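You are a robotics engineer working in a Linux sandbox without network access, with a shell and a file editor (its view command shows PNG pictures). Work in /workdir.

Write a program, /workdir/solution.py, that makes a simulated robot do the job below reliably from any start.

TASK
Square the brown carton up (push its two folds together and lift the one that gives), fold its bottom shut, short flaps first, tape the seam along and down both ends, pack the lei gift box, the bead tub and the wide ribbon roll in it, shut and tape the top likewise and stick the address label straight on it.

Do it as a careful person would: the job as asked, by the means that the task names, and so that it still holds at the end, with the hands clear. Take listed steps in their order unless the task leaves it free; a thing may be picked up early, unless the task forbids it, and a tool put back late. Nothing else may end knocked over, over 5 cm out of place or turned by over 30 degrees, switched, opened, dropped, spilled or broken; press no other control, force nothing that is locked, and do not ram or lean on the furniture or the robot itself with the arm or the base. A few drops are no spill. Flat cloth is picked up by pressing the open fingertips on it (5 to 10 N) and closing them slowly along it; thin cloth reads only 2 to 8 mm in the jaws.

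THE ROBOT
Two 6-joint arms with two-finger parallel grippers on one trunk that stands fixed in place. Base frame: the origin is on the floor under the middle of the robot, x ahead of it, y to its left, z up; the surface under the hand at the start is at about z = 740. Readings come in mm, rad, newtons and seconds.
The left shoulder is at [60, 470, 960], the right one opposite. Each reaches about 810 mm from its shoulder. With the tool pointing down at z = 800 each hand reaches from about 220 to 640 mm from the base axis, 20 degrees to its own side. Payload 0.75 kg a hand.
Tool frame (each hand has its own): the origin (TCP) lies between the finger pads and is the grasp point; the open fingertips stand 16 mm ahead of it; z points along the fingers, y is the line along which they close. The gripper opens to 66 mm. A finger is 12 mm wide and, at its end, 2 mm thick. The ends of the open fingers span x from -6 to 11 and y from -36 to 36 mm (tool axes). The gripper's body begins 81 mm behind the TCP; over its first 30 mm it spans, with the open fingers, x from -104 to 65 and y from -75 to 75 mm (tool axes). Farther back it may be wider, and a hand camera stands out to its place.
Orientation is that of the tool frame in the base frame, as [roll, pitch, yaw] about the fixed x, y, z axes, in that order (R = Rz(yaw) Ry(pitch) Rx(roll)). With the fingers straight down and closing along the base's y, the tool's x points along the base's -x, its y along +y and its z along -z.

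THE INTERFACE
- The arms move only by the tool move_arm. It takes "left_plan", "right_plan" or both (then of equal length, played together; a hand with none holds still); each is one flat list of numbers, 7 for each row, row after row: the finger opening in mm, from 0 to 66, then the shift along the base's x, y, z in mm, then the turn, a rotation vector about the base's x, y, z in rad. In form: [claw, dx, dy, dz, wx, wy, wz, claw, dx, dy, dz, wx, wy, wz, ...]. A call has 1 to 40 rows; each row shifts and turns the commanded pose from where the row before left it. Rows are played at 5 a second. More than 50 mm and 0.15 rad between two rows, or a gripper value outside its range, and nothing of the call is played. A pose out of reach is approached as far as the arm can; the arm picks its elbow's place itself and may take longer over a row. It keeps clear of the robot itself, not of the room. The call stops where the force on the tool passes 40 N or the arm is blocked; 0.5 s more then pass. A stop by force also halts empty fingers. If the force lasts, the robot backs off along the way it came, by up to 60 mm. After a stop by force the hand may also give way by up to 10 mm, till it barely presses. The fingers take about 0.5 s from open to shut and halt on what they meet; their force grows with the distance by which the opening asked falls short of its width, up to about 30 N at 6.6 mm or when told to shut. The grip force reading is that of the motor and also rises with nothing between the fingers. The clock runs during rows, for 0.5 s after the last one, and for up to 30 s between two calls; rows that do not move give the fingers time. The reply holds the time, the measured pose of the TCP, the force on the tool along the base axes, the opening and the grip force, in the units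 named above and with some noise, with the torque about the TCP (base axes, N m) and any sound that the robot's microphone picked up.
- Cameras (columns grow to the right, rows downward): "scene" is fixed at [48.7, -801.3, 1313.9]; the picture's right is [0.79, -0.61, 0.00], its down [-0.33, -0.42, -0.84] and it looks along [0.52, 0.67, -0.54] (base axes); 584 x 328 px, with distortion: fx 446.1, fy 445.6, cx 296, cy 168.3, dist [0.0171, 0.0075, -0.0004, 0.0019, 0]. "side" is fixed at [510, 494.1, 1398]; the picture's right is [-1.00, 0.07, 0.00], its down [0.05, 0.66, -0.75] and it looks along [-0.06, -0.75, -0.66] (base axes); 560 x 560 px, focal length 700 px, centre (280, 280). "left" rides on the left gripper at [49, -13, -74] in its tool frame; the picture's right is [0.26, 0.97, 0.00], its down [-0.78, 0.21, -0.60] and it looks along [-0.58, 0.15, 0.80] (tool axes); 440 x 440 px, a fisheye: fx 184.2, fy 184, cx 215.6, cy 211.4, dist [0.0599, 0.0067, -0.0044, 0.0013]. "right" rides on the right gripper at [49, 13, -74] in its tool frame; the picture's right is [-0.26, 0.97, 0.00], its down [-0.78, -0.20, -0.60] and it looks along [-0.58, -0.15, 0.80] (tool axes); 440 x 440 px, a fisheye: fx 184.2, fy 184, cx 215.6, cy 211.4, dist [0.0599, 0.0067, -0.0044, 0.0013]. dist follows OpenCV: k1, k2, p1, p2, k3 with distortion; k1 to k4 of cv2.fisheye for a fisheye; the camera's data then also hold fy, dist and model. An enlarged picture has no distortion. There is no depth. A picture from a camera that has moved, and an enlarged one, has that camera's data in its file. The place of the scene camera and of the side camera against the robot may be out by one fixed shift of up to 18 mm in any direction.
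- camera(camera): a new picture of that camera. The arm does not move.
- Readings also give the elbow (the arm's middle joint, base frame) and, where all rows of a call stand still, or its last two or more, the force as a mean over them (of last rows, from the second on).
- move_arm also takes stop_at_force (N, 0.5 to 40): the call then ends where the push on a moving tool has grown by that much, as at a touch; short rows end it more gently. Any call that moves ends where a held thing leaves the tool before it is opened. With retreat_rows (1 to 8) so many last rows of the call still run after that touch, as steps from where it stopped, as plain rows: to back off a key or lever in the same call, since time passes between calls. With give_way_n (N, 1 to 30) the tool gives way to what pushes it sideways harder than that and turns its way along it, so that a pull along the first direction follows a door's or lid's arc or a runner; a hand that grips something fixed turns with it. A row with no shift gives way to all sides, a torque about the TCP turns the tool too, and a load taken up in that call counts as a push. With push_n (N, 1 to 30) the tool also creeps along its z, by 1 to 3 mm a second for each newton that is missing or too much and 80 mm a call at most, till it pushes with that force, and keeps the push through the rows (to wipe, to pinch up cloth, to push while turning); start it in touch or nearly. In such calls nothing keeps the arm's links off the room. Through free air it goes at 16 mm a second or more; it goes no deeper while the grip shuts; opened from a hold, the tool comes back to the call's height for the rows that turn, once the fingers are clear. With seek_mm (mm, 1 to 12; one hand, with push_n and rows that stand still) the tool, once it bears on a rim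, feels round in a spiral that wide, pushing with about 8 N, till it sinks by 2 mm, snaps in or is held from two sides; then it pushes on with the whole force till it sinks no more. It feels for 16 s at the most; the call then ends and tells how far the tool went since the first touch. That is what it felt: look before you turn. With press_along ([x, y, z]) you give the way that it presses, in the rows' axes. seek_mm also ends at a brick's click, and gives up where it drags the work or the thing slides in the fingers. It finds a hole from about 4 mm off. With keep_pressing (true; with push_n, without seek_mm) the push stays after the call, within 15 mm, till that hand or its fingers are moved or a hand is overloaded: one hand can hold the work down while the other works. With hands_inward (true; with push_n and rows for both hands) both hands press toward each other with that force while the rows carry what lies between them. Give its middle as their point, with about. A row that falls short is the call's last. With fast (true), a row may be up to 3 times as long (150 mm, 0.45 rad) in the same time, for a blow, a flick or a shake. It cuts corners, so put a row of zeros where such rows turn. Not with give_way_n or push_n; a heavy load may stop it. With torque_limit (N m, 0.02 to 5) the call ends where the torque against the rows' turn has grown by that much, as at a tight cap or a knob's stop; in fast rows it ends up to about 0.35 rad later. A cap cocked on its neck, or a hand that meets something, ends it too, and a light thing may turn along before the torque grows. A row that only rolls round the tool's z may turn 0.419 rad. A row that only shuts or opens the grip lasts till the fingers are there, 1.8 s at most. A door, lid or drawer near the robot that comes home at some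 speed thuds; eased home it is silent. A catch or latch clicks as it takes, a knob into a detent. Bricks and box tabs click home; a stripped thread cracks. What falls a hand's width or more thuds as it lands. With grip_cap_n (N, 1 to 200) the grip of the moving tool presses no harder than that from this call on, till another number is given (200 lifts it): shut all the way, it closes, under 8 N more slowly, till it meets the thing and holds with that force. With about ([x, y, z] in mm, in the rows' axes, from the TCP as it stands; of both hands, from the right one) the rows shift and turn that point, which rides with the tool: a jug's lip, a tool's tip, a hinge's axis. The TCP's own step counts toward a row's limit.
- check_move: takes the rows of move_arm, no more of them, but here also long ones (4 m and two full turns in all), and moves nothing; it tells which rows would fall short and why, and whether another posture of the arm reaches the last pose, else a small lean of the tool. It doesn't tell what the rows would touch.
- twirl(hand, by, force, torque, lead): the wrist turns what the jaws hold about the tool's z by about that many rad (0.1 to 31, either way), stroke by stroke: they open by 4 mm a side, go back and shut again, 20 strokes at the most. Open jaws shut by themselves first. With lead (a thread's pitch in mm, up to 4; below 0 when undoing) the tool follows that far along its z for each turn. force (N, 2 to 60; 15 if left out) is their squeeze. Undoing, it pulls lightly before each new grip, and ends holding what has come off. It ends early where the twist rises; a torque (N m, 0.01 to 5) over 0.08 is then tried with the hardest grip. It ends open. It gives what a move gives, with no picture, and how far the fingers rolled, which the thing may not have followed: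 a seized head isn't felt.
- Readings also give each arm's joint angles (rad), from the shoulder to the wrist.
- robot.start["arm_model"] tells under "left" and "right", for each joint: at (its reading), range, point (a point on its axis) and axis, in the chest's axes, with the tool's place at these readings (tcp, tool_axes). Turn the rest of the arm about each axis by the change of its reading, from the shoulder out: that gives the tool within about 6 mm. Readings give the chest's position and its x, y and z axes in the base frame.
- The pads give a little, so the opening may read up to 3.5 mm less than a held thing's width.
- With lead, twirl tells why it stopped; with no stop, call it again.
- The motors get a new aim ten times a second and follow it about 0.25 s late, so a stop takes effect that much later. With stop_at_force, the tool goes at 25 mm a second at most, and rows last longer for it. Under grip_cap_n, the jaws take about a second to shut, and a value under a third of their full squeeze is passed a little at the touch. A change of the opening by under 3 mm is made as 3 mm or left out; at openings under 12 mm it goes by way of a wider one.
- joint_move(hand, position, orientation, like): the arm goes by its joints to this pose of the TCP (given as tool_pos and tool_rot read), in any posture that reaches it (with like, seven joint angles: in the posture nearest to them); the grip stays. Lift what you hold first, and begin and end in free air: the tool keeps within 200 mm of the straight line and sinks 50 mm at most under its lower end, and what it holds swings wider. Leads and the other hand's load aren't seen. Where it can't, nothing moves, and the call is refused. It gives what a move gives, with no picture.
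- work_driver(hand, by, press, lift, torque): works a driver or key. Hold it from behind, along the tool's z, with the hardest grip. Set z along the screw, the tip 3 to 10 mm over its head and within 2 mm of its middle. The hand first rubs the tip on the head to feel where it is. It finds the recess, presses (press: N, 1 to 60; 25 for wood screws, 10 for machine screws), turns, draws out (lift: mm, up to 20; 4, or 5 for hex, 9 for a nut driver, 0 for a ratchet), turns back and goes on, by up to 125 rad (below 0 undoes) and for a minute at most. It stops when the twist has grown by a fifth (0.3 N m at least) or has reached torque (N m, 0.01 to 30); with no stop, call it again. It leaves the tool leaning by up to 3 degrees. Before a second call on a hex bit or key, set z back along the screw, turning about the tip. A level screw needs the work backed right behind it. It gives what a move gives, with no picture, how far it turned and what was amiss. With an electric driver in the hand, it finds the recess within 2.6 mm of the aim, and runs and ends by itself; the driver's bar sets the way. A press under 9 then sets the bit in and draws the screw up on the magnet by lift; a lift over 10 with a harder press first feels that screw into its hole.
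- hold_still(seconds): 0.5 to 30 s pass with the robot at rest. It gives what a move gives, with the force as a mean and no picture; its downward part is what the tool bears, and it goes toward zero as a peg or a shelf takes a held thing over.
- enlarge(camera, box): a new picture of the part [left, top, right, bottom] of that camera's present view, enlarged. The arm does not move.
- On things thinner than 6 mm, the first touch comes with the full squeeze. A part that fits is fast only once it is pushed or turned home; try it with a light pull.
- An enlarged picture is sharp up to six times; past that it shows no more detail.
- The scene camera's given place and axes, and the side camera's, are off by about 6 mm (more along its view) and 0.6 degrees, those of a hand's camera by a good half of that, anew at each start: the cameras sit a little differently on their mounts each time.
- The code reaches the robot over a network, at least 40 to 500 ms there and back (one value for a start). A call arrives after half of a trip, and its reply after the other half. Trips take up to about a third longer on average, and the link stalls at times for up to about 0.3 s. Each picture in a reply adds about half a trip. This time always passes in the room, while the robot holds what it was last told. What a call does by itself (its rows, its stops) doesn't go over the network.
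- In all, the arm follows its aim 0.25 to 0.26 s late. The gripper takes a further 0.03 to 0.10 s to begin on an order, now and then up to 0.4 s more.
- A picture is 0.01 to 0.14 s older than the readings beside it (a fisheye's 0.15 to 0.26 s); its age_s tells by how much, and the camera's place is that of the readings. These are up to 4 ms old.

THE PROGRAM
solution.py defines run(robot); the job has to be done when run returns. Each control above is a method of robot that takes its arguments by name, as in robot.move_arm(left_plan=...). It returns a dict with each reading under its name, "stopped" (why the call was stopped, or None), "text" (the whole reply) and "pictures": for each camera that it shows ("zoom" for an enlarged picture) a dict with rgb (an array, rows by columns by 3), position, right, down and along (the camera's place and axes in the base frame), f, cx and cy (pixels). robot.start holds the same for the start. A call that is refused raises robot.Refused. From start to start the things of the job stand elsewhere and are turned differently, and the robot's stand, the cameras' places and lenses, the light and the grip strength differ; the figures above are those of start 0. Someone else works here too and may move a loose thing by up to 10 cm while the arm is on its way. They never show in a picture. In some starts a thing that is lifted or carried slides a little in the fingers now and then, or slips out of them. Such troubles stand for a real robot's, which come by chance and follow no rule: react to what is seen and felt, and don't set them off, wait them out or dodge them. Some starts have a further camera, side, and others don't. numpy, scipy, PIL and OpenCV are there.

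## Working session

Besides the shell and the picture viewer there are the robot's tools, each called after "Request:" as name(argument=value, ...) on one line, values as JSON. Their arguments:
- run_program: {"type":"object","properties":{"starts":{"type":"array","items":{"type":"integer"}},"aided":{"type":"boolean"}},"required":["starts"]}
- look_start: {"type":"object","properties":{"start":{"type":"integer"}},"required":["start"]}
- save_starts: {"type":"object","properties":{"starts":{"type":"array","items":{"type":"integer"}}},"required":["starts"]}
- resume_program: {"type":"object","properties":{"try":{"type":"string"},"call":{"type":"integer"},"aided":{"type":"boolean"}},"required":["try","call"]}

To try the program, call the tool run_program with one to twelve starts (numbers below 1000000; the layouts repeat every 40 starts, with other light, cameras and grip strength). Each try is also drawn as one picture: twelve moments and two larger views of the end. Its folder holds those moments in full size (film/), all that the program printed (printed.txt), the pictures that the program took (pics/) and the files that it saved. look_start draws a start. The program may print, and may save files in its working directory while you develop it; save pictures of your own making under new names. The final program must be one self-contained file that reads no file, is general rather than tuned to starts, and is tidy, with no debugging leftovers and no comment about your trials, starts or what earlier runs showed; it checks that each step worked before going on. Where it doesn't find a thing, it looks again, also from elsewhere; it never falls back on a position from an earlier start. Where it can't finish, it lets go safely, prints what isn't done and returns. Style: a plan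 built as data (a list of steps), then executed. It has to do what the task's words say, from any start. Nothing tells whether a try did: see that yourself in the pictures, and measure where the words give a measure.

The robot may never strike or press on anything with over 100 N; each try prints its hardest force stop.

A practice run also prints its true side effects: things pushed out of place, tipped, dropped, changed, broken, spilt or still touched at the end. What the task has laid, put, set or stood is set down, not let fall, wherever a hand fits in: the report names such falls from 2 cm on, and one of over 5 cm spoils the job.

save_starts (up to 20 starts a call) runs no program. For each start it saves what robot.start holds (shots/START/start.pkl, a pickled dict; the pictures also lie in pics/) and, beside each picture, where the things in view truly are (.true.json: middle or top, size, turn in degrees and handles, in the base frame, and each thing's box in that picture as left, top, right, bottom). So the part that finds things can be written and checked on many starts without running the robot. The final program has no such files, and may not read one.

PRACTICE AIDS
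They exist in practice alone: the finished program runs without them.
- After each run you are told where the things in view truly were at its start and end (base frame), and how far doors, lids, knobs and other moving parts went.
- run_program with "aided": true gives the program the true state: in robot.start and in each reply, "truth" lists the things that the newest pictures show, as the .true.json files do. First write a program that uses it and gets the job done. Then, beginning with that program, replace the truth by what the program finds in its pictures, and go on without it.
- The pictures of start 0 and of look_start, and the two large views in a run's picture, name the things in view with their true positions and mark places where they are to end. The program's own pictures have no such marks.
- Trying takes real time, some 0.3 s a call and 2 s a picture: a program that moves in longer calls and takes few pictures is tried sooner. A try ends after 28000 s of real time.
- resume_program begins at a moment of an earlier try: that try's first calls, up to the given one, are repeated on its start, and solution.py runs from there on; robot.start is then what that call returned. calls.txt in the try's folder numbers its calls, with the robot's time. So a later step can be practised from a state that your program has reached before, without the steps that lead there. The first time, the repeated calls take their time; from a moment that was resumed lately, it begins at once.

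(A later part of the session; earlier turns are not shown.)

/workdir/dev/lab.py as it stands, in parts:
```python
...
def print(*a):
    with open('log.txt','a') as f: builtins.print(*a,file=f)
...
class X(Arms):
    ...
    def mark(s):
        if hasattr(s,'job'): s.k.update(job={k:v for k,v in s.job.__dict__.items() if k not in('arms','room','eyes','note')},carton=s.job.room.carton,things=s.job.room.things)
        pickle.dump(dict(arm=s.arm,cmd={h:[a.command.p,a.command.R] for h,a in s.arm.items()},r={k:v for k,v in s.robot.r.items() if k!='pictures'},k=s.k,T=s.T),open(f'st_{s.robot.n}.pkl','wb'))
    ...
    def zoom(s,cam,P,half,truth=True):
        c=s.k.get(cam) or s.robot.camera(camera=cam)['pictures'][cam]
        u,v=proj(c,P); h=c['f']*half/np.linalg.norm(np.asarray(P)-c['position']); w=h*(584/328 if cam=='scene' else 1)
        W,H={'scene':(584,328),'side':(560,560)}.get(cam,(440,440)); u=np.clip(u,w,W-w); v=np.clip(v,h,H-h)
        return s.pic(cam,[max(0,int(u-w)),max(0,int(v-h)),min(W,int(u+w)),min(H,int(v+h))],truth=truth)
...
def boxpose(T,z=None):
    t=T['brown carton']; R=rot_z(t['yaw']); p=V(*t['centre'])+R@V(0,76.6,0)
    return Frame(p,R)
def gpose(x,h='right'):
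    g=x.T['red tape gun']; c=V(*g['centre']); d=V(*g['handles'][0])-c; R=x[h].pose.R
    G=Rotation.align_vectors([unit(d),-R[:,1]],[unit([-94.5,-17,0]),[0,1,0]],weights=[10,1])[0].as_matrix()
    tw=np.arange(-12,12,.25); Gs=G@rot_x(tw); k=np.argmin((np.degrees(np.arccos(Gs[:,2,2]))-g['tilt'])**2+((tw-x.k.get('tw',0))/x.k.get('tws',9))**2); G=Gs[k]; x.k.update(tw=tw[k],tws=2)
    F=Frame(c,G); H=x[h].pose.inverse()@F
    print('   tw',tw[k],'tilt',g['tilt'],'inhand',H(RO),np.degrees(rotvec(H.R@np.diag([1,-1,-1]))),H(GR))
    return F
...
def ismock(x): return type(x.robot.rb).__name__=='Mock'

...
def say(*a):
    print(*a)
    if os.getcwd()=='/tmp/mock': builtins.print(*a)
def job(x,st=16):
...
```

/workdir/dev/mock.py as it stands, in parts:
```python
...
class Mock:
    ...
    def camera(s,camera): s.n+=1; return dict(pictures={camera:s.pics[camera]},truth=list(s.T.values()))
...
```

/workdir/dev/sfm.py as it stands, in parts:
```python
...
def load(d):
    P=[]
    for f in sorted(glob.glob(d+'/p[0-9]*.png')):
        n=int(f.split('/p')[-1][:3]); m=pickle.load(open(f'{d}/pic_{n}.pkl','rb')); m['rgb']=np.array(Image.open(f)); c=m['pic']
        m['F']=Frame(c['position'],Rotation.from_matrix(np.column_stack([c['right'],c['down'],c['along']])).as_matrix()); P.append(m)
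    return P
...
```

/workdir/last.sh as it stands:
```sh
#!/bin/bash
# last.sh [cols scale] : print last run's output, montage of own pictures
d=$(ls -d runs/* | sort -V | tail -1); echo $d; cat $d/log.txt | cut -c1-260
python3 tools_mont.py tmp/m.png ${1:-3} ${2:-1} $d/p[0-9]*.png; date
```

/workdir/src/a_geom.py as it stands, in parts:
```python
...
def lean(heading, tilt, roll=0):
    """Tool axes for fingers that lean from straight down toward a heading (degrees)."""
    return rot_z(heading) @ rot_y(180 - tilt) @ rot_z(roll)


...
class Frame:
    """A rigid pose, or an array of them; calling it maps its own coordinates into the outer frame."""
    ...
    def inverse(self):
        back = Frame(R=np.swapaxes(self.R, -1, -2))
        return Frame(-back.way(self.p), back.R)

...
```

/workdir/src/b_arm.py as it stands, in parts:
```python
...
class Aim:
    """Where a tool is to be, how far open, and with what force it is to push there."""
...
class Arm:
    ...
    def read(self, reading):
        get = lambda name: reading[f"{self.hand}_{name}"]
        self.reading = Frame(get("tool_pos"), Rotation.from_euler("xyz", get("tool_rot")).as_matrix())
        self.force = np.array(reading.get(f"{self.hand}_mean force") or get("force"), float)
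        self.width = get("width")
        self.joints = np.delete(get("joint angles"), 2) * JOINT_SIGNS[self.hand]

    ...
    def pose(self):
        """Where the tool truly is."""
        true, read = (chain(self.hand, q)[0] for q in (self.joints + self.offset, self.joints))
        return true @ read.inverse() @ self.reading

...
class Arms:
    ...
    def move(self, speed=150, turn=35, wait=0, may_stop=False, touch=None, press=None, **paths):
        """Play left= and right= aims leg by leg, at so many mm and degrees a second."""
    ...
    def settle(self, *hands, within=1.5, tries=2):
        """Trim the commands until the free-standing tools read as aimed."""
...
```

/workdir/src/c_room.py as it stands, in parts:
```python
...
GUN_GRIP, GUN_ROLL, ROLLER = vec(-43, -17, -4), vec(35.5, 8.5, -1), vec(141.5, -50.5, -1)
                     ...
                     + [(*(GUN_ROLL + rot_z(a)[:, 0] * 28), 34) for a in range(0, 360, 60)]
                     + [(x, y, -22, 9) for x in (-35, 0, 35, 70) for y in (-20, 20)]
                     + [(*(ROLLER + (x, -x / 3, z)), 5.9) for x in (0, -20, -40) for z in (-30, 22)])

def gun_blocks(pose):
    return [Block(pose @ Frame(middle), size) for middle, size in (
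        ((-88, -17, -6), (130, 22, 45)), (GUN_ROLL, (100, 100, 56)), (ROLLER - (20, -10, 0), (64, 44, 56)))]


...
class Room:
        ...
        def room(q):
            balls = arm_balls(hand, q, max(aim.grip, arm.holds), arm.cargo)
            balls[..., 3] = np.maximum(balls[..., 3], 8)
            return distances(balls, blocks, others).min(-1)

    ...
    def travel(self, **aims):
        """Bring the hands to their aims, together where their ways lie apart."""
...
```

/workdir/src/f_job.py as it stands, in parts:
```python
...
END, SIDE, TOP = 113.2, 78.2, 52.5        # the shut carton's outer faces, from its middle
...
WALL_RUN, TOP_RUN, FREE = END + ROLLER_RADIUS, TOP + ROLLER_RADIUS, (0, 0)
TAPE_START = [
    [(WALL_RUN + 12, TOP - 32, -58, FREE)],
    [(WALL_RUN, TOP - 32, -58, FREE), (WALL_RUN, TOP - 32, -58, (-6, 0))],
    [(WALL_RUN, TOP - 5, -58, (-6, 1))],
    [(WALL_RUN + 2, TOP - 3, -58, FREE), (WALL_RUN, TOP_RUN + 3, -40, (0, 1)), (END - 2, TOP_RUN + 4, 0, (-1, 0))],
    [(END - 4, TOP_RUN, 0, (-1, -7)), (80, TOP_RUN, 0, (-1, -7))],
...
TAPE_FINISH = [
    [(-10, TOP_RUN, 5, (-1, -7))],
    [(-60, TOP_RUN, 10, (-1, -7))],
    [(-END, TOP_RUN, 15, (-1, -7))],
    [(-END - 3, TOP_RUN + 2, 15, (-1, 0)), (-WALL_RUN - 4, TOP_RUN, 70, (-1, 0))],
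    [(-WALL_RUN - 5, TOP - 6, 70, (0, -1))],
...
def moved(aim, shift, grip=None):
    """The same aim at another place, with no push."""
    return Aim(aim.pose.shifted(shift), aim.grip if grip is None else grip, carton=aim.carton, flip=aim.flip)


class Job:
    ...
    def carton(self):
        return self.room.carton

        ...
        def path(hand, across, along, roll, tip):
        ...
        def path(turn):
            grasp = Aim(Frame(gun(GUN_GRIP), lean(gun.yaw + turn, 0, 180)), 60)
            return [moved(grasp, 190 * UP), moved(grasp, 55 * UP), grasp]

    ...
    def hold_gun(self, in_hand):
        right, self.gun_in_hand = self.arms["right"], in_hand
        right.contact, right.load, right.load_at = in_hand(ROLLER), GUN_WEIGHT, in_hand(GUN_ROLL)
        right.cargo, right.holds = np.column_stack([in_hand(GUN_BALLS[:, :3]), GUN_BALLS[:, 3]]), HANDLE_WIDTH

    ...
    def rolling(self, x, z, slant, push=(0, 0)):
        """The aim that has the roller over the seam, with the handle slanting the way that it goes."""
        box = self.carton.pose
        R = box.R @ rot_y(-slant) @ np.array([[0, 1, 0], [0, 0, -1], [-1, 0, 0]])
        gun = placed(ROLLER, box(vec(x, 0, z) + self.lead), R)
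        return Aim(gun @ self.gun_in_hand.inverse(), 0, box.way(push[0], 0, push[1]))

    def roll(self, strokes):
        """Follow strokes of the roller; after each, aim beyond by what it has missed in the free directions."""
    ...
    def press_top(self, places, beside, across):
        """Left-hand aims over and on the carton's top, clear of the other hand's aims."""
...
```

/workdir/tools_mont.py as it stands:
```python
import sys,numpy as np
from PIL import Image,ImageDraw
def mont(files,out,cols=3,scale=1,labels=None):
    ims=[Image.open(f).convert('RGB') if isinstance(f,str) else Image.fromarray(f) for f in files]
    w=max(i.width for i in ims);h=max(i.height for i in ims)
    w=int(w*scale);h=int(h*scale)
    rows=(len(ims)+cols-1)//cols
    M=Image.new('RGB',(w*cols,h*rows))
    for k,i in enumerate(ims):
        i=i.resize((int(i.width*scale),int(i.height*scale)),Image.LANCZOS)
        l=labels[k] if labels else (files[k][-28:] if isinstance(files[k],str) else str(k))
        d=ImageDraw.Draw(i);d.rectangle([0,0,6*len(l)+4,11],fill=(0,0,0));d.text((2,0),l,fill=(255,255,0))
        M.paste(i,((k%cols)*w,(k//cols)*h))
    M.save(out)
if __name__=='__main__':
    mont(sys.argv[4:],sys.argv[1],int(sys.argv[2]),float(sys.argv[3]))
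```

View /workdir/tmp/m.png

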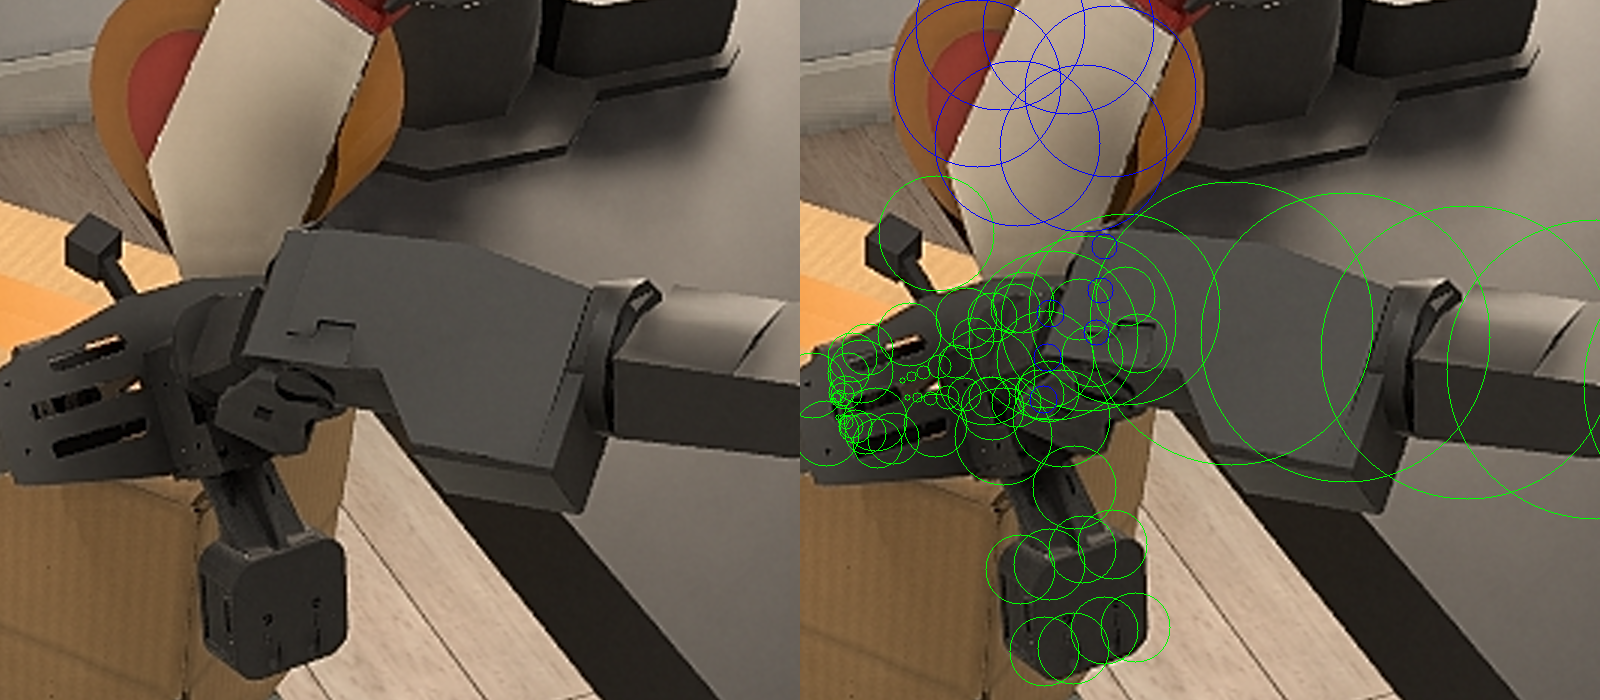

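```bash
cd /workdir && python3 - <<'E'
p='src/c_room.py'; s=open(p).read()
a=s.index("                     + [(x, y, -22, 9)"); b=s.index("\n\n\ndef gun_blocks")
s=s[:a]+'''                     + [(x, y, -26, 12) for x in (-30, 0, 30, 60) for y in (-20, 15)]
                     + [(x, y - x / 2, -26, 12) for x in (80, 100, 120) for y in (14, 32)]
                     + [(*(ROLLER + (0, 0, z)), 5) for z in (-26, 22)])'''+s[b:]
open(p,'w').write(s)
E
cat > solution.py <<'E'
import sys; sys.path.insert(0,'/workdir/dev')
from lab import *
@guarded
def run(robot):
    x=X(robot,('073_start16',212)); L=x['left']; R=x['right']; x.quiet=True
    j=job(x); j.lead=np.zeros(3); B=j.carton.pose; j.hold_gun(j.gun_in_hand)
    def look(): x.zoom('side',(370,-150,900),190)
    def note(leg,miss): say(x.robot.n,np.array(leg[:3]),'miss',miss,'Tz %.0f'%(R.pose.R[:,2]@x.robot.r['right_torque']*100),R.width)
    j.note=note
    def where():
        x.robot.camera(camera='side'); x.mark()
        if ismock(x): return R.pose@j.gun_in_hand
        F=gpose(x); say('   in box',B.inverse()(F(ROLLER)),'box',B.inverse()(boxpose(x.T).p),boxpose(x.T).yaw); return F
    h=j.press_top(((-50,-30,0,30,60),(58,)),[j.rolling(*s[-1]) for s in TAPE_FINISH[2:]]+[j.rolling(u,TOP_RUN,10) for u in (20,-10,-40,-65,-90)]+[j.rolling(-WALL_RUN,TOP_RUN,u) for u in (35,50)],False)
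    j.room.travel(left=h[0],right=j.rolling(165,20,-58)); x.move(left=[moved(h[1],0),h[1]],speed=40); x.settle('right')
    j.hold_gun(R.pose.inverse()@where())
    j.roll(TAPE_START)
    j.roll(TAPE_FINISH[:3]); where()
    for st in TAPE_FINISH[3:]+[[(-WALL_RUN,TOP-52,50,(3,0))],[(-WALL_RUN,TOP-54,38,(2,0))],[(-WALL_RUN-25,TOP-56,45,FREE)]]:
        j.roll([st]); x.zoom('scene',B(-120,0,30),80,False)
    where()
    x.move(left=h[0]); j.room.travel(left=Aim(Frame((300,400,1000),lean(-10,0)),66)); look()
E
python3 dev/mock.py 16 2>&1| grep -v miss | tail -4
```

```text
choose press_top left [-50.  58. -45.  50. 240.] -1 [36.9 32.2 21.2 12. ] 0.2s
mock ok
```

Request:
resume_program(try="073_start16", call=212, aided=true)

```text
start 16: the program ran to its end; ended at 570 s after 37 calls; force stops 0; side effects: order gun is still touched; picture: runs/076_start16/film.png
truly, at the start (base frame, mm): brown carton middle [479.0, -87.0, 742.0], turned -92.0 degrees; lei gift box middle [495.0, 193.0, 763.0], turned -97.0 degrees; brown carton inside top [434.0, -86.0, 818.0], turned -92.0 degrees; bead tub middle [427.0, 246.0, 767.0], turned -99.0 degrees; wide ribbon roll middle [414.0, 165.0, 764.0], turned -109.0 degrees; address label middle [626.0, 151.0, 815.0], turned -99.0 degrees; order tray middle [455.0, 199.0, 746.0], turned -99.0 degrees; brown carton front bottom flap middle [390.0, -84.0, 742.0], turned to 0.0 degrees (shut 90.0, open 0.0); brown carton back bottom flap middle [386.0, -234.0, 751.0], turned to 0.0 degrees (shut 90.0, open 0.0); brown carton left bottom flap middle [395.0, -49.0, 748.0], turned to 0.0 degrees (shut 90.0, open 0.0); brown carton right bottom flap middle [388.0, -269.0, 744.0], turned to -0.0 degrees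 (shut 90.0, open 0.0); brown carton back wall middle [474.0, -237.0, 751.0], turned to 178.0 degrees (shut 90.0, open 0.0); brown carton left wall middle [480.0, -52.0, 748.0], turned to 2.0 degrees (shut 90.0, open 0.0); brown carton right wall middle [473.0, -272.0, 744.0], turned to 2.0 degrees (shut 90.0, open 0.0); label feeder middle [651.0, 146.0, 777.0], turned -99.0 degrees; brown carton left top flap middle [565.0, -54.0, 748.0], turned to 0.0 degrees (shut 90.0, open 0.0)
truly, at the end (base frame, mm): brown carton middle [340.0, -239.0, 866.0], turned -46.0 degrees; lei gift box middle [495.0, 193.0, 763.0], turned -97.0 degrees; brown carton inside top [395.0, -186.0, 911.0], turned -46.0 degrees; bead tub middle [427.0, 246.0, 767.0], turned -99.0 degrees; wide ribbon roll middle [414.0, 165.0, 764.0], turned -109.0 degrees; address label middle [626.0, 151.0, 815.0], turned -99.0 degrees; red tape gun middle [231.0, -15.0, 991.0], turned -69.0 degrees; brown carton left wall middle [318.0, -106.0, 866.0], turned to 89.6 degrees (shut 90.0, open 0.0); brown carton left bottom flap middle [344.0, -133.0, 913.0], turned to 90.6 degrees (shut 90.0, open 0.0); brown carton left top flap middle [318.0, -106.0, 782.0], turned to -0.0 degrees (shut 90.0, open 0.0); brown carton back bottom flap middle [424.0, -159.0, 917.0], turned to 90.4 degrees (shut 90.0, open 0.0); brown carton front bottom flap middle [368.0, -213.0, 917.0], turned to 90.2 degrees (shut 90.0, open 0.0); brown carton back wall middle [451.0, -133.0, 866.0], turned to 90.4 degrees (shut 90.0, open 0.0); order tray middle [455.0, 199.0, 746.0], turned -99.0 degrees; brown carton right bottom flap middle [447.0, -239.0, 913.0], turned to 90.7 degrees (shut 90.0, open 0.0); brown carton back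 top flap middle [451.0, -133.0, 778.0], turned to 0.6 degrees (shut 90.0, open 0.0)
truly, parts that move: brown carton front bottom flap turns from 90 (shut) to 0 (open) degrees: 0 at the start, 0 to 90.3 on the way, 90.2 at the end; brown carton back bottom flap turns from 90 (shut) to 0 (open) degrees: 0 at the start, 0 to 90.4 on the way, 90.4 at the end; brown carton left bottom flap turns from 90 (shut) to 0 (open) degrees: 0 at the start, 0 to 90.8 on the way, 90.6 at the end; brown carton right bottom flap turns from 90 (shut) to 0 (open) degrees: -0 at the start, -0 to 90.8 on the way, 90.7 at the end; brown carton back wall turns from 90 (shut) to 0 (open) degrees: 178 at the start, 90.4 to 178 on the way, 90.4 at the end; brown carton left wall turns from 90 (shut) to 0 (open) degrees: 2 at the start, 2 to 89.6 on the way, 89.6 at the end; brown carton right wall turns from 90 (shut) to 0 (open) degrees: 2 at the start, 2 to 89.6 on the way, 89.6 at the end; brown carton left top flap turns from 90 (shut) to 0 (open) degrees: 0 at the start, 0 to 0 on the way, -0 at the end
```

```bash
cd /workdir && ./last.sh 4 0.6
```

```text
runs/076_start16
choose press_top left [-50.  58. -45.  50. 240.] -1 [36.9 32.2 21.2 12. ] 0.2s
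   tw -6.75 tilt 95 inhand [144.   31.1 141.9] [ -6.1 -49.8  -3.4] [19.6 -0.4  5.2]
   in box [161.2  -5.1  18.3] box [-1.4 -0.1  1. ] -50.0
219 [137.2  20.5 -58. ] miss [ 1.3 -0.9 -3.6] Tz -20 22.7
220 [125.2  20.5 -58. ] miss [ 6.8  8.5 -5.8] Tz -47 22.5
221 [125.2  47.5 -58. ] miss [ 8.   1.6 -1.4] Tz -54 22.5
222 [111.2  68.5   0. ] miss [ 4.1 -4.9  6. ] Tz 7 22.1
223 [80.  64.5  0. ] miss [-27.3  12.5   6.1] Tz -49 22.1
224 [38.  64.5  0. ] miss [25.9 -1.7  0.3] Tz 21 21.6
225 [-10.   64.5   5. ] miss [ 3.3 -1.  -0.2] Tz 15 21.6
226 [-60.   64.5  10. ] miss [-3.4  0.7 -0.1] Tz -8 21.6
227 [-113.2   64.5   15. ] miss [-3.7  1.5  0.8] Tz -29 21.6
   tw -5.5 tilt 79 inhand [169.7  33.5 114.8] [ -4.8 -39.   -3.2] [22.   4.8  2.9]
   in box [-115.2  -38.2   67.1] box [-9.1 -6.6  0. ] -55.0
229 [-129.2   64.5   70. ] miss [ 5.5 -6.4 -1. ] Tz 32 21.6
231 [-130.2   46.5   70. ] miss [-1.8 -0.5  3.2] Tz 31 21.6
233 [-125.2   45.5   70. ] miss [-16.6   3.3  -2.3] Tz 57 21.8
235 [-125.2    2.5   70. ] miss [-18.4   4.4  -5.4] Tz 46 22.1
237 [-125.2    0.5   50. ] miss [-20.6   3.1   0.7] Tz 27 22.1
239 [-125.2   -1.5   38. ] miss [-14.8   1.3   3.5] Tz 21 22.1
241 [-150.2   -3.5   45. ] miss [ 8.  -1.5  2. ] Tz 28 21.8
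   tw -1.5 tilt 83 inhand [170.5  45.2 106.6] [ -2.  -36.1   1.4] [20.1  5.7  1.8]
   in box [-177.2  -40.5  -10.3] box [1.7 8.2 0. ] -46.0
249 TRUTH Bb=90.4 Bf=90.2 Bl=90.6 Br=90.7 wl=89.6 carton[340, -239, 866] y-46 t90
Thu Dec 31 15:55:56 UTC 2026
```

View /workdir/tmp/m.png

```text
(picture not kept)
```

```bash
cd /workdir; python3 - <<'E'
import pickle,glob,sys; sys.path.insert(0,'/workdir/src')
for r,ns in (('074',(217,224,234)),('076',(218,228,236)),('073',(217,221))):
  for n in ns:
    d=pickle.load(open(f'/workdir/runs/{r}_start16/st_{n}.pkl','rb')); a=d['arm']['left']; print(r,n,a.force,(a.pose.p-a.aim.pose.p).round(1),d['k']['carton'].pose.inverse()(a.pose(2,0,16)).round(1))
E
cat > solution.py <<'E'
import sys; sys.path.insert(0,'/workdir/dev')
from lab import *
@guarded
def run(robot):
    x=X(robot,('074_start16',224)); L=x['left']; R=x['right']; x.quiet=True
    j=job(x); B=j.carton.pose
    def note(leg,miss): say(x.robot.n,np.array(leg[:3]),'miss',miss,'Tz %.0f'%(R.pose.R[:,2]@x.robot.r['right_torque']*100),R.force)
    j.note=note
    for leg in [(20,TOP_RUN,40,(0,-5)),(10,TOP_RUN+5,55,FREE),(0,TOP_RUN+5,72,FREE),(-25,TOP_RUN+8,72,FREE),(-30,TOP_RUN+25,0,FREE),(-35,TOP_RUN+35,-60,FREE),(-45,TOP_RUN+35,-80,FREE),(-55,TOP_RUN+60,-30,FREE)]:
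        j.roll([[leg]]); x.zoom('scene',B(0,0,70),80,False)
E
python3 dev/mock.py 16 2>&1| grep -v miss | tail -4
```

```text
074 217 [ 3.5 -5.3 32.4] [-3.3  1.6 -0.9] [-33.8  56.2  55.1]
074 224 [ 1.5 -2.1 32.6] [-4.8  2.4 -1.3] [-35.3  55.6  54.7]
074 234 [ 0.5  1.4 30.2] [-5.7  3.3 -0.9] [-36.7  55.5  55.1]
076 218 [  7.3 -10.4  29.1] [ 1.   2.4 -1.2] [-51.4  60.2  54.5]
076 228 [ 4.  -6.  27.7] [-2.4  2.8 -1.7] [-54.   57.8  54. ]
076 236 [ 4.8 -6.  28.2] [ 4.   6.5 -1.6] [-52.6  65.1  54.1]
073 217 [ 1.4 -1.3 25.3] [-1.8  0.9 -1.1] [-62.1  49.   55.2]
073 221 [ 1.3 -1.5 25.5] [-2.6  1.2 -0.9] [-62.8  48.6  55.4]
mock ok
```

Request:
resume_program(try="074_start16", call=224)

```text
start 16: the program ran to its end; ended at 556 s after 16 calls; force stops 0; side effects: order carton back bottom is still touched; order gun is still touched; picture: runs/077_start16/film.png
truly, at the start (base frame, mm): brown carton middle [479.0, -87.0, 742.0], turned -92.0 degrees; lei gift box middle [495.0, 193.0, 763.0], turned -97.0 degrees; brown carton inside top [434.0, -86.0, 818.0], turned -92.0 degrees; bead tub middle [427.0, 246.0, 767.0], turned -99.0 degrees; wide ribbon roll middle [414.0, 165.0, 764.0], turned -109.0 degrees; address label middle [626.0, 151.0, 815.0], turned -99.0 degrees; order tray middle [455.0, 199.0, 746.0], turned -99.0 degrees; brown carton front bottom flap middle [390.0, -84.0, 742.0], turned to 0.0 degrees (shut 90.0, open 0.0); brown carton back bottom flap middle [386.0, -234.0, 751.0], turned to 0.0 degrees (shut 90.0, open 0.0); brown carton left bottom flap middle [395.0, -49.0, 748.0], turned to 0.0 degrees (shut 90.0, open 0.0); brown carton right bottom flap middle [388.0, -269.0, 744.0], turned to -0.0 degrees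 (shut 90.0, open 0.0); brown carton back wall middle [474.0, -237.0, 751.0], turned to 178.0 degrees (shut 90.0, open 0.0); brown carton left wall middle [480.0, -52.0, 748.0], turned to 2.0 degrees (shut 90.0, open 0.0); brown carton right wall middle [473.0, -272.0, 744.0], turned to 2.0 degrees (shut 90.0, open 0.0); label feeder middle [651.0, 146.0, 777.0], turned -99.0 degrees; brown carton left top flap middle [565.0, -54.0, 748.0], turned to 0.0 degrees (shut 90.0, open 0.0)
truly, at the end (base frame, mm): brown carton middle [286.0, -243.0, 863.0], turned -56.0 degrees; lei gift box middle [495.0, 193.0, 763.0], turned -97.0 degrees; brown carton inside top [349.0, -201.0, 907.0], turned -56.0 degrees; bead tub middle [427.0, 246.0, 767.0], turned -99.0 degrees; wide ribbon roll middle [414.0, 165.0, 764.0], turned -109.0 degrees; address label middle [626.0, 151.0, 815.0], turned -99.0 degrees; brown carton back bottom flap middle [382.0, -180.0, 913.0], turned to 90.3 degrees (shut 90.0, open 0.0); brown carton back wall middle [414.0, -158.0, 863.0], turned to 90.5 degrees (shut 90.0, open 0.0); red tape gun middle [387.0, -248.0, 1067.0], turned 174.0 degrees; brown carton left bottom flap middle [308.0, -140.0, 909.0], turned to 90.1 degrees (shut 90.0, open 0.0); brown carton left wall middle [287.0, -108.0, 863.0], turned to 89.5 degrees (shut 90.0, open 0.0); brown carton front bottom flap middle [317.0, -222.0, 913.0], turned to 90.2 degrees (shut 90.0, open 0.0); brown carton right bottom flap middle [391.0, -262.0, 909.0], turned to 90.1 degrees (shut 90.0, open 0.0); brown carton back top flap middle [424.0, -151.0, 776.0], turned to -19.9 degrees (shut 90.0, open 0.0); brown carton left top flap middle [288.0, -110.0, 778.0], turned to 2.4 degrees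 (shut 90.0, open 0.0); brown carton right wall middle [412.0, -294.0, 863.0], turned to 89.5 degrees (shut 90.0, open 0.0)
truly, parts that move: brown carton front bottom flap turns from 90 (shut) to 0 (open) degrees: 0 at the start, 0 to 90.3 on the way, 90.2 at the end; brown carton back bottom flap turns from 90 (shut) to 0 (open) degrees: 0 at the start, 0 to 90.3 on the way, 90.3 at the end; brown carton left bottom flap turns from 90 (shut) to 0 (open) degrees: 0 at the start, 0 to 90.1 on the way, 90.1 at the end; brown carton right bottom flap turns from 90 (shut) to 0 (open) degrees: -0 at the start, -0 to 90.1 on the way, 90.1 at the end; brown carton back wall turns from 90 (shut) to 0 (open) degrees: 178 at the start, 90.5 to 178 on the way, 90.5 at the end; brown carton left wall turns from 90 (shut) to 0 (open) degrees: 2 at the start, 2 to 89.5 on the way, 89.5 at the end; brown carton right wall turns from 90 (shut) to 0 (open) degrees: 2 at the start, 2 to 89.5 on the way, 89.5 at the end; brown carton left top flap turns from 90 (shut) to 0 (open) degrees: 0 at the start, 0 to 2.4 on the way, 2.4 at the end
```

```bash
cd /workdir && ./last.sh 4 0.6
```

```text
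runs/077_start16
225 [20.  64.5 40. ] miss [-4.1  6.2  3.1] Tz -36 [-1.4 -3.5  0.9]
227 [10.  69.5 55. ] miss [0.5 1.9 4.5] Tz 13 [-0.9 -4.5 -3.7]
229 [ 0.  69.5 72. ] miss [-15.8   0.1 -12.5] Tz 11 [ 1.3 -8.6  4.4]
231 [-25.   72.5  72. ] miss [9.8 1.4 5.6] Tz 12 [ 0.3 -4.1 -3. ]
233 [-30.   89.5   0. ] miss [ 9.4 -8.5  6.3] Tz 6 [ 0.5  1.3 -5.5]
235 [-35.   99.5 -60. ] miss [-1.2 -4.3 -7.7] Tz -4 [-4.2  0.6 -2.5]
237 [-45.   99.5 -80. ] miss [-26.9 -19.6 -36.6] Tz 84 [11.4 -3.2 15.9]
239 [-55.  124.5 -30. ] miss [17.  15.7 35.1] Tz -8 [ 0.5 -0.6 -6.2]
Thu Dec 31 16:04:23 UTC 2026
```

View /workdir/tmp/m.png

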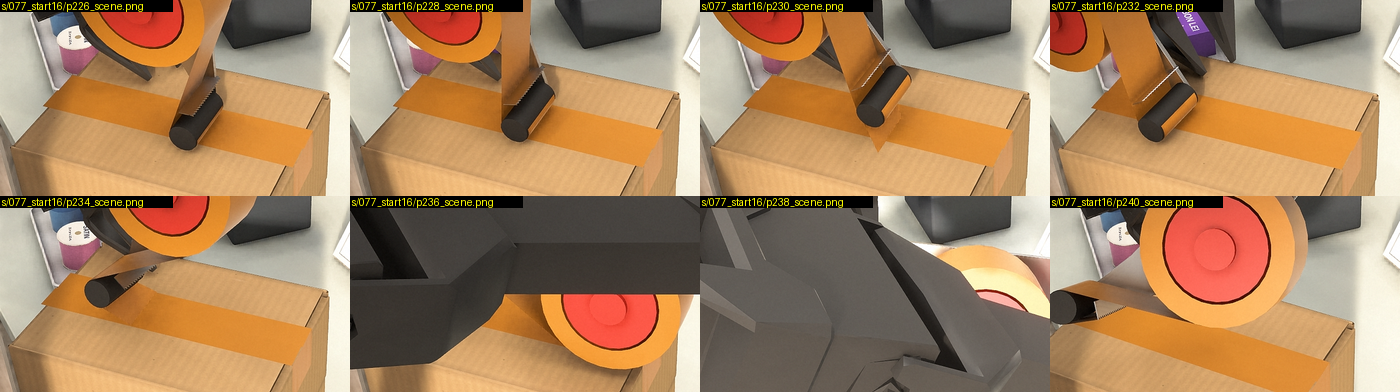

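```bash
cd /workdir; for r in 047 050 052 055 056 057 058; do echo "#### $r"; tail -n +4 runs/${r}_start16/*.py; done
```

```text
#### 047
def run(robot):
    x=X(robot); x.cal(16); L=x['left']; R=x['right']; x.quiet=True
    x.move(right=Frame((440,-450,930),lean(0,0))); x.pic('right')
    g=x.T['red tape gun']; G=Frame(g['centre'],rot_z(g['yaw'])); D=lean(g['yaw'],0); p=G(-43,-17,-4); x.k['gun']=G.shifted(V(0,-170,0))
    x.move(right=Aim(Frame(p+V(0,0,50),D),50)); x.move(right=Frame(p,D),speed=70); x.move(right=Aim(grip=0),wait=2)
    x.move(right=[Frame(p+V(0,0,80),D),Frame(p+V(0,-170,80),D),Frame(p+V(0,-170,1),D)],speed=80); x.move(right=[Aim(grip=50),Aim(),Aim(),Frame(p+V(0,-170,130),D)])
    C=Frame((479,-87,0),rot_z(-92))@Frame((-110,-127,0)); A=rot_z(-2); u,v=C.R[:,0],C.R[:,1]; x.quiet=False
    RL=A@aimed((0.5,-0.25,-1),(1,0,0)); K=(7,0,16); RH=lean(0,0,90); S=70
    x.move(left=L.swing(tipat(C(S,-18,830),RL,K),0),right=R.swing(tipat(C(200,160,850),RH),60))
    x.move(left=tipat(C(S,-18,752),RL,K),right=tipat(C(200,160,760),RH),speed=80)
    x.move(left=Aim(tipat(C(S,-18,741),RL,K),push=(0,0,-3)),right=Aim(tipat(C(200,160,751),RH),push=(0,0,-10)),speed=20); z0=L.pose(K)[2]; zr=R.pose(0,0,16)[2]-12; print('z0',z0,zr)
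    h=5
    for k in range(4):
        x.move(left=tipat(C(S,-18,z0+h),RL,K),speed=20); x.settle('left',within=1,tries=2)
        x.move(left=Aim(tipat(C(S,5,z0+h),RL,K),push=1.5*v),speed=15)
        p=L.pose(K)
        x.move(left=Aim(tipat((p[0],p[1],z0),RL,K),push=(1.5,0,-4)),speed=15)
        d=L.pose(K)[2]-z0; print('h',h,'d',d,C.inverse()(L.pose(K)))
        x.pic('left',[180,140,260,220])
        if 1.2<d<5: break
        h+=2 if d<=1.2 else -2
        x.move(left=tipat((p[0]-5,p[1],z0+d+4),RL,K),speed=20)
    RR=lean(90,48,90); N=(0,25*np.sign(-RR[2,1]),16); z0=zr; x.k.update(z0=z0)
    def look(): x.zoom('side',C(185,100,800),260)
    def arc(a,F=(0,2,0),t=22,r=140):
        c,s=np.cos(np.radians(a)),np.sin(np.radians(a))
        return Aim(tipat(C(215+r*c+3*s,t,z0+3+r*s-3*c),RR,N),push=F)
    x.move(left=Aim(push=(1,0,-12)),right=R.aim.pose.shifted(80*UP)); x.quiet=True
    x.move(right=R.swing(tipat(C(382,22,800),RR,N),50)); x.move(right=tipat(C(382,22,z0+9),RR,N),speed=60); x.quiet=False
    x.move(right=[Aim(tipat(C(s,22,z0),RR,N),push=(0,1.5,-2)) for s in(382,356)],speed=15); x.pic('right')
    x.move(right=[arc(a) for a in (5,10,15,20)],speed=25); look()
    if x.ang("left wall")<8: return
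    x.move(right=[arc(a) for a in range(25,51,5)],speed=40); look()
#### 050
def run(robot):
    x=X(robot,('048_start16',27)); L=x['left']; R=x['right']; x.quiet=True
    C=Frame((479,-87,0),rot_z(-92))@Frame((-110,-127,0)); u,v=C.R[:,0],C.R[:,1]; K=(7,0,16)
    RR=lean(90,48,90); N=(0,25*np.sign(-RR[2,1]),16); z0=741; RL=lean(-20,52,60); K=min([(a,b,16) for a in(-3,7) for b in(-2,2)],key=lambda k:(RL@k)[2])
    def look(): print('L',L.pose(K),L.force,'R',R.pose.p-R.aim.pose.p,R.force); x.zoom('side',C(150,100,800),260)
    def arc(a,F=(0,0,0),t=22,r=140):
        c,s=np.cos(np.radians(a)),np.sin(np.radians(a))
        return Aim(tipat(C(217+r*c+3*s,t,z0+3+r*s-3*c),RR,N),push=F)
    x.move(left=[L.aim.pose.shifted(V(-4,0,8)),tipat(C(110,0,753),RL,K),tipat(C(110,12,748),RL,K)],speed=60)
    x.move(left=Aim(tipat(C(110,12,743),RL,K),push=(0,0,-14)),speed=20); look()
    for top in (90,122):
        x.move(right=[arc(a,(0,2,0),r=133) for a in np.linspace(15 if top==90 else 45,top,16)],speed=50); look()
        x.move(right=[arc(a,r=133) for a in np.linspace(top,top-45,8)],speed=50); look()
        x.robot.hold_still(seconds=20); look()
#### 052
def run(robot):
    x=X(robot,('050_start16',30)); L=x['left']; R=x['right']; x.quiet=True
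    C=Frame((479,-87,0),rot_z(-92))@Frame((-110,-127,0)); u,v=C.R[:,0],C.R[:,1]; K=(7,0,16)
    RR=lean(90,48,90); N=(0,25*np.sign(-RR[2,1]),16); z0=741
    def look(): print('R',R.pose.p-R.aim.pose.p,R.force); x.zoom('side',C(150,100,800),260)
    def arc(a,F=(0,0,0),t=22,r=133):
        c,s=np.cos(np.radians(a)),np.sin(np.radians(a))
        return Aim(tipat(C(217+r*c+3*s,t,z0+3+r*s-3*c),RR,N),push=F)
    lo=15
    for top,hold in ((130,5),(130,10),(130,20),(130,30),(130,30)):
        x.move(right=[arc(a,(0,2,0)) for a in np.linspace(lo,top,12)],speed=130); look()
        if hold: x.robot.hold_still(seconds=hold)
        lo=30
        x.move(right=[arc(a) for a in np.linspace(top,lo,12)],speed=130); look()
    x.robot.hold_still(seconds=30); look()
#### 055
def run(robot):
    x=X(robot,('054_start16',69)); L=x['left']; R=x['right']; x.quiet=True
    TB=tblocks(pickle.load(open('/workdir/runs/044_start16/pic_4.pkl','rb'))['T'])
    def look(): print('L',L.pose.p-L.aim.pose.p,L.force,'R',R.pose.p-R.aim.pose.p,R.force); x.zoom('side',(440,-90,880),260)
    k=lying((480,-87),-92,86); ax=k.pose.R[:,0]; TIP=(2,0,16)
    def clamp(k,a,out=0,F=0):
        r={}
        for h,i in (('left',3),('right',1)):
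            W=k.wall(i); n=k.pose.R[:,0]*(1 if i==3 else -1); z=n*np.cos(np.radians(a))-k.pose.R[:,1]*np.sin(np.radians(a))
            r[h]=Aim(tipat(W(0,-1.6,0)-n*(out+2),aimed(z,k.pose.R[:,2]*(-1 if i==3 else 1)),TIP),60,n*F)
        return r
    up=lambda z: replace(k,pose=k.pose.shifted(z*UP))
    x.move(**clamp(up(25),30,0,3),speed=30); look(); x.robot.hold_still(seconds=3); look()
    x.move(**clamp(k,30,0,3),speed=30); x.move(**clamp(k,30,8)); look()
    x.move(**clamp(up(20),0,8)); x.move(**clamp(up(20),0),speed=20); x.move(**clamp(up(20),0,0,3)); look()
    x.move(**clamp(up(45),0,0,3),speed=30); look(); x.move(**clamp(up(45),0,0,5),wait=3); look(); x.move(**clamp(up(45),0,0,8),wait=3); look()
#### 056
def run(robot):
    x=X(robot,('055_start16',86)); L=x['left']; R=x['right']; x.quiet=True
    TB=tblocks(pickle.load(open('/workdir/runs/044_start16/pic_4.pkl','rb'))['T'])
    def look(): print('L',L.pose.p-L.aim.pose.p,L.force,'R',R.pose.p-R.aim.pose.p,R.force); x.zoom('side',(430,-110,880),220)
    k=lying((482,-92),-92,90); ax=k.pose.R[:,0]; TIP=(2,0,16); SIDES=(('left',3),('right',1))
    def clamp(k,a=0,out=0,F=0):
        r={}
        for h,i in SIDES:
            W=k.wall(i); n=k.pose.R[:,0]*(1 if i==3 else -1); z=n*np.cos(np.radians(a))-k.pose.R[:,1]*np.sin(np.radians(a))
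            r[h]=Aim(tipat(W(0,-1.6,0)-n*(out+5*abs(np.sin(np.radians(a))))+25*k.pose.R[:,1],aimed(z,k.pose.R[:,2]*(-1 if i==3 else 1)),TIP),60,n*F)
        return r
    ks=[replace(k,pose=Frame(V(482-62*u,-92-30*u,z),rot(-ax*np.pi/2*u)@k.pose.R)) for u,z in [(u,905) for u in np.linspace(0,1,10)]+[(1,880),(1,867)]]
    P=[clamp(kk,0,0,7) for kk in ks]
    for h in HANDS: chk('turn',h,[p[h] for p in P],[Blocks(TB+kk.blocks()) for kk in ks],60)
    x.move(**{h:[p[h] for p in P[:-1]] for h in HANDS},speed=80,turn=30); look()
    x.move(**P[-1],speed=30); k=ks[-1]; x.move(**clamp(k)); x.move(**clamp(k,0,25),speed=50); look(); x.k['k']=k; print([k.wall(i).p for i in range(4)])
    def short(a,F=0,r=38):
        o={}
        for h,i in SIDES:
            W=k.wall(i); f=k.flap(i,a); t=np.radians(np.interp(a,[0,130],[45,22])); Rr=aimed(W.R@V(0,np.sin(t),-np.cos(t)),W.R[:,1]*(-1 if h=='left' else 1))
            o[h]=Aim(tipat(f(0,-1.6,r),Rr,corner(Rr,f.R[:,1])*V(0,1,1)+(2,0,0)),0,F*f.R[:,1])
        return o
    def sweep(A,F): return {h:[short(a,F,np.interp(a,[0,130],[62,38]))[h] for a in A] for h in HANDS}
    A=np.linspace(-10,130,15); S=sweep(A,0)
    for h in HANDS: chk('short',h,S[h],[Blocks(TB+replace(k,upper=(0,a,0,a)).blocks()) for a in A],0)
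    x.move(**{h:x[h].swing(S[h][0].pose.shifted(V(0,30*s,0)),0)+[S[h][0]] for h,s in (('left',1),('right',-1))}); look()
    for a,b in ((0,30),(40,90),(100,130)): x.move(**sweep(range(a,b+1,10),2),speed=40,wait=2); look()
    x.robot.hold_still(seconds=8); look()
    x.move(**sweep(range(120,19,-10),0),speed=60); look()
#### 057
def run(robot):
    x=X(robot,('056_start16',104)); L=x['left']; R=x['right']; x.quiet=True
    TB=tblocks(pickle.load(open('/workdir/runs/044_start16/pic_4.pkl','rb'))['T'])
    def look(): print('L',L.pose.p-L.aim.pose.p,L.force,'R',R.pose.p-R.aim.pose.p,R.force); x.zoom('side',(430,-110,880),220)
    k=Carton(Frame((420,-122,866.5),rot_z(-93))); SIDES=(('left',3),('right',1)); x.k['k']=k
    def short(a,F=0,r=38):
        o={}
        for h,i in SIDES:
            W=k.wall(i); f=k.flap(i,a); t=np.radians(np.interp(a,[0,130],[45,15])); Rr=aimed(W.R@V(0,np.sin(t),-np.cos(t)),W.R[:,1]*(-1 if h=='left' else 1))
            o[h]=Aim(tipat(f(0,-1.6,r),Rr,corner(Rr,f.R[:,1])*V(0,1,1)+(2,0,0)),0,F*f.R[:,1])
        return o
    def sweep(A,F): return {h:[short(a,F,np.interp(a,[0,130],[62,30]))[h] for a in A] for h in HANDS}
    x.move(**sweep(range(30,141,10),6),speed=50,wait=2); look(); x.robot.hold_still(seconds=8); look()
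    x.move(**sweep(range(130,59,-10),0),speed=60); look()
    def long(a,F=0,r=60,d=0):
        o={}
        for h,i,s in (('left',0,1),('right',2,-1)):
            f=k.flap(i,a); Rr=rot_z(-3)@lean(-90*s,45,0)
            o[h]=Aim(tipat(f(-d,-1.6,r),Rr,(7,0,16)).shifted(-2*np.cos(np.radians(a))*f.R[:,1]),0,F*f.R[:,1])
        return o
    def sw(A,F): return {h:[long(a,F)[h] for a in A] for h in HANDS}
    x.move(**{h:x[h].aim.pose.shifted(V(-20,40*s,70)) for h,s in (('left',1),('right',-1))})
    S=long(-12); x.move(**{h:x[h].swing(S[h].pose.shifted(35*UP),0)+[S[h]] for h in HANDS}); x.move(**long(0),speed=30)
    x.move(**sw(range(0,41,10),5),speed=35); look(); x.move(**sw(range(50,91,10),6),speed=35); look()
    x.move(**long(90,6,d=60),speed=50)
    Rr=rot_z(-3)@lean(-90,45,0)
    x.move(left=[Aim(tipat(k.pose(-60,-16+w*0.4,52),Rr,(7,0,16)),w,(0,0,-8)) for w in (10,20,30,40)],speed=15); x.move(left=Aim(push=(0,0,-14)))
    x.move(right=R.aim.pose.shifted(V(0,-100,80))); look(); x.zoom('scene',(430,-110,880),150)
#### 058
def run(robot):
    x=X(robot,('057_start16',117)); L=x['left']; R=x['right']; x.quiet=True
    def look(): print('L',L.pose.p-L.aim.pose.p,L.force,'R',R.pose.p-R.aim.pose.p,R.force); x.zoom('side',(430,-110,880),220)
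    x.robot.hold_still(seconds=6)
    x.move(**{h:x[h].aim.pose.shifted(V(-25*s,0,70)) for h,s in (('left',1),('right',-1))},speed=40)
    G=x.k['gun']; P=Frame(G(GR),lean(G.yaw,0))
    x.move(right=[R.aim.pose.shifted(V(0,-120,30))]); x.move(right=R.swing(P.shifted(120*UP),50)+[P.shifted(45*UP)]); look()
    B=boxpose(x.T) if not ismock(x) else Frame((416,-126,866),rot_z(-101)); x.k['B']=B
    Rl=lean(B.yaw,38,0)
    x.move(left=L.swing(tipat(B(-80,0,115),Rl),66)); x.settle('left','right')
    x.move(left=Aim(tipat(B(-80,0,54),Rl),66,(0,0,-6)),right=P,speed=30); x.move(left=Aim(push=(0,0,-12)),right=Aim(grip=0),wait=4); look()
    x.move(right=P.shifted(200*UP),speed=60)
    H=Frame((0,0,0),rot_y(13)@np.diag([-1,1,-1.])); H=H.shifted(-H(GR)); x.k['H']=H
    x.move(right=R.swing(gunat(B,(200,0,30),0)@H.inverse())); x.pic('scene',truth=True)
    if not ismock(x): print(H(RO)); gpose(x)
    look()
```

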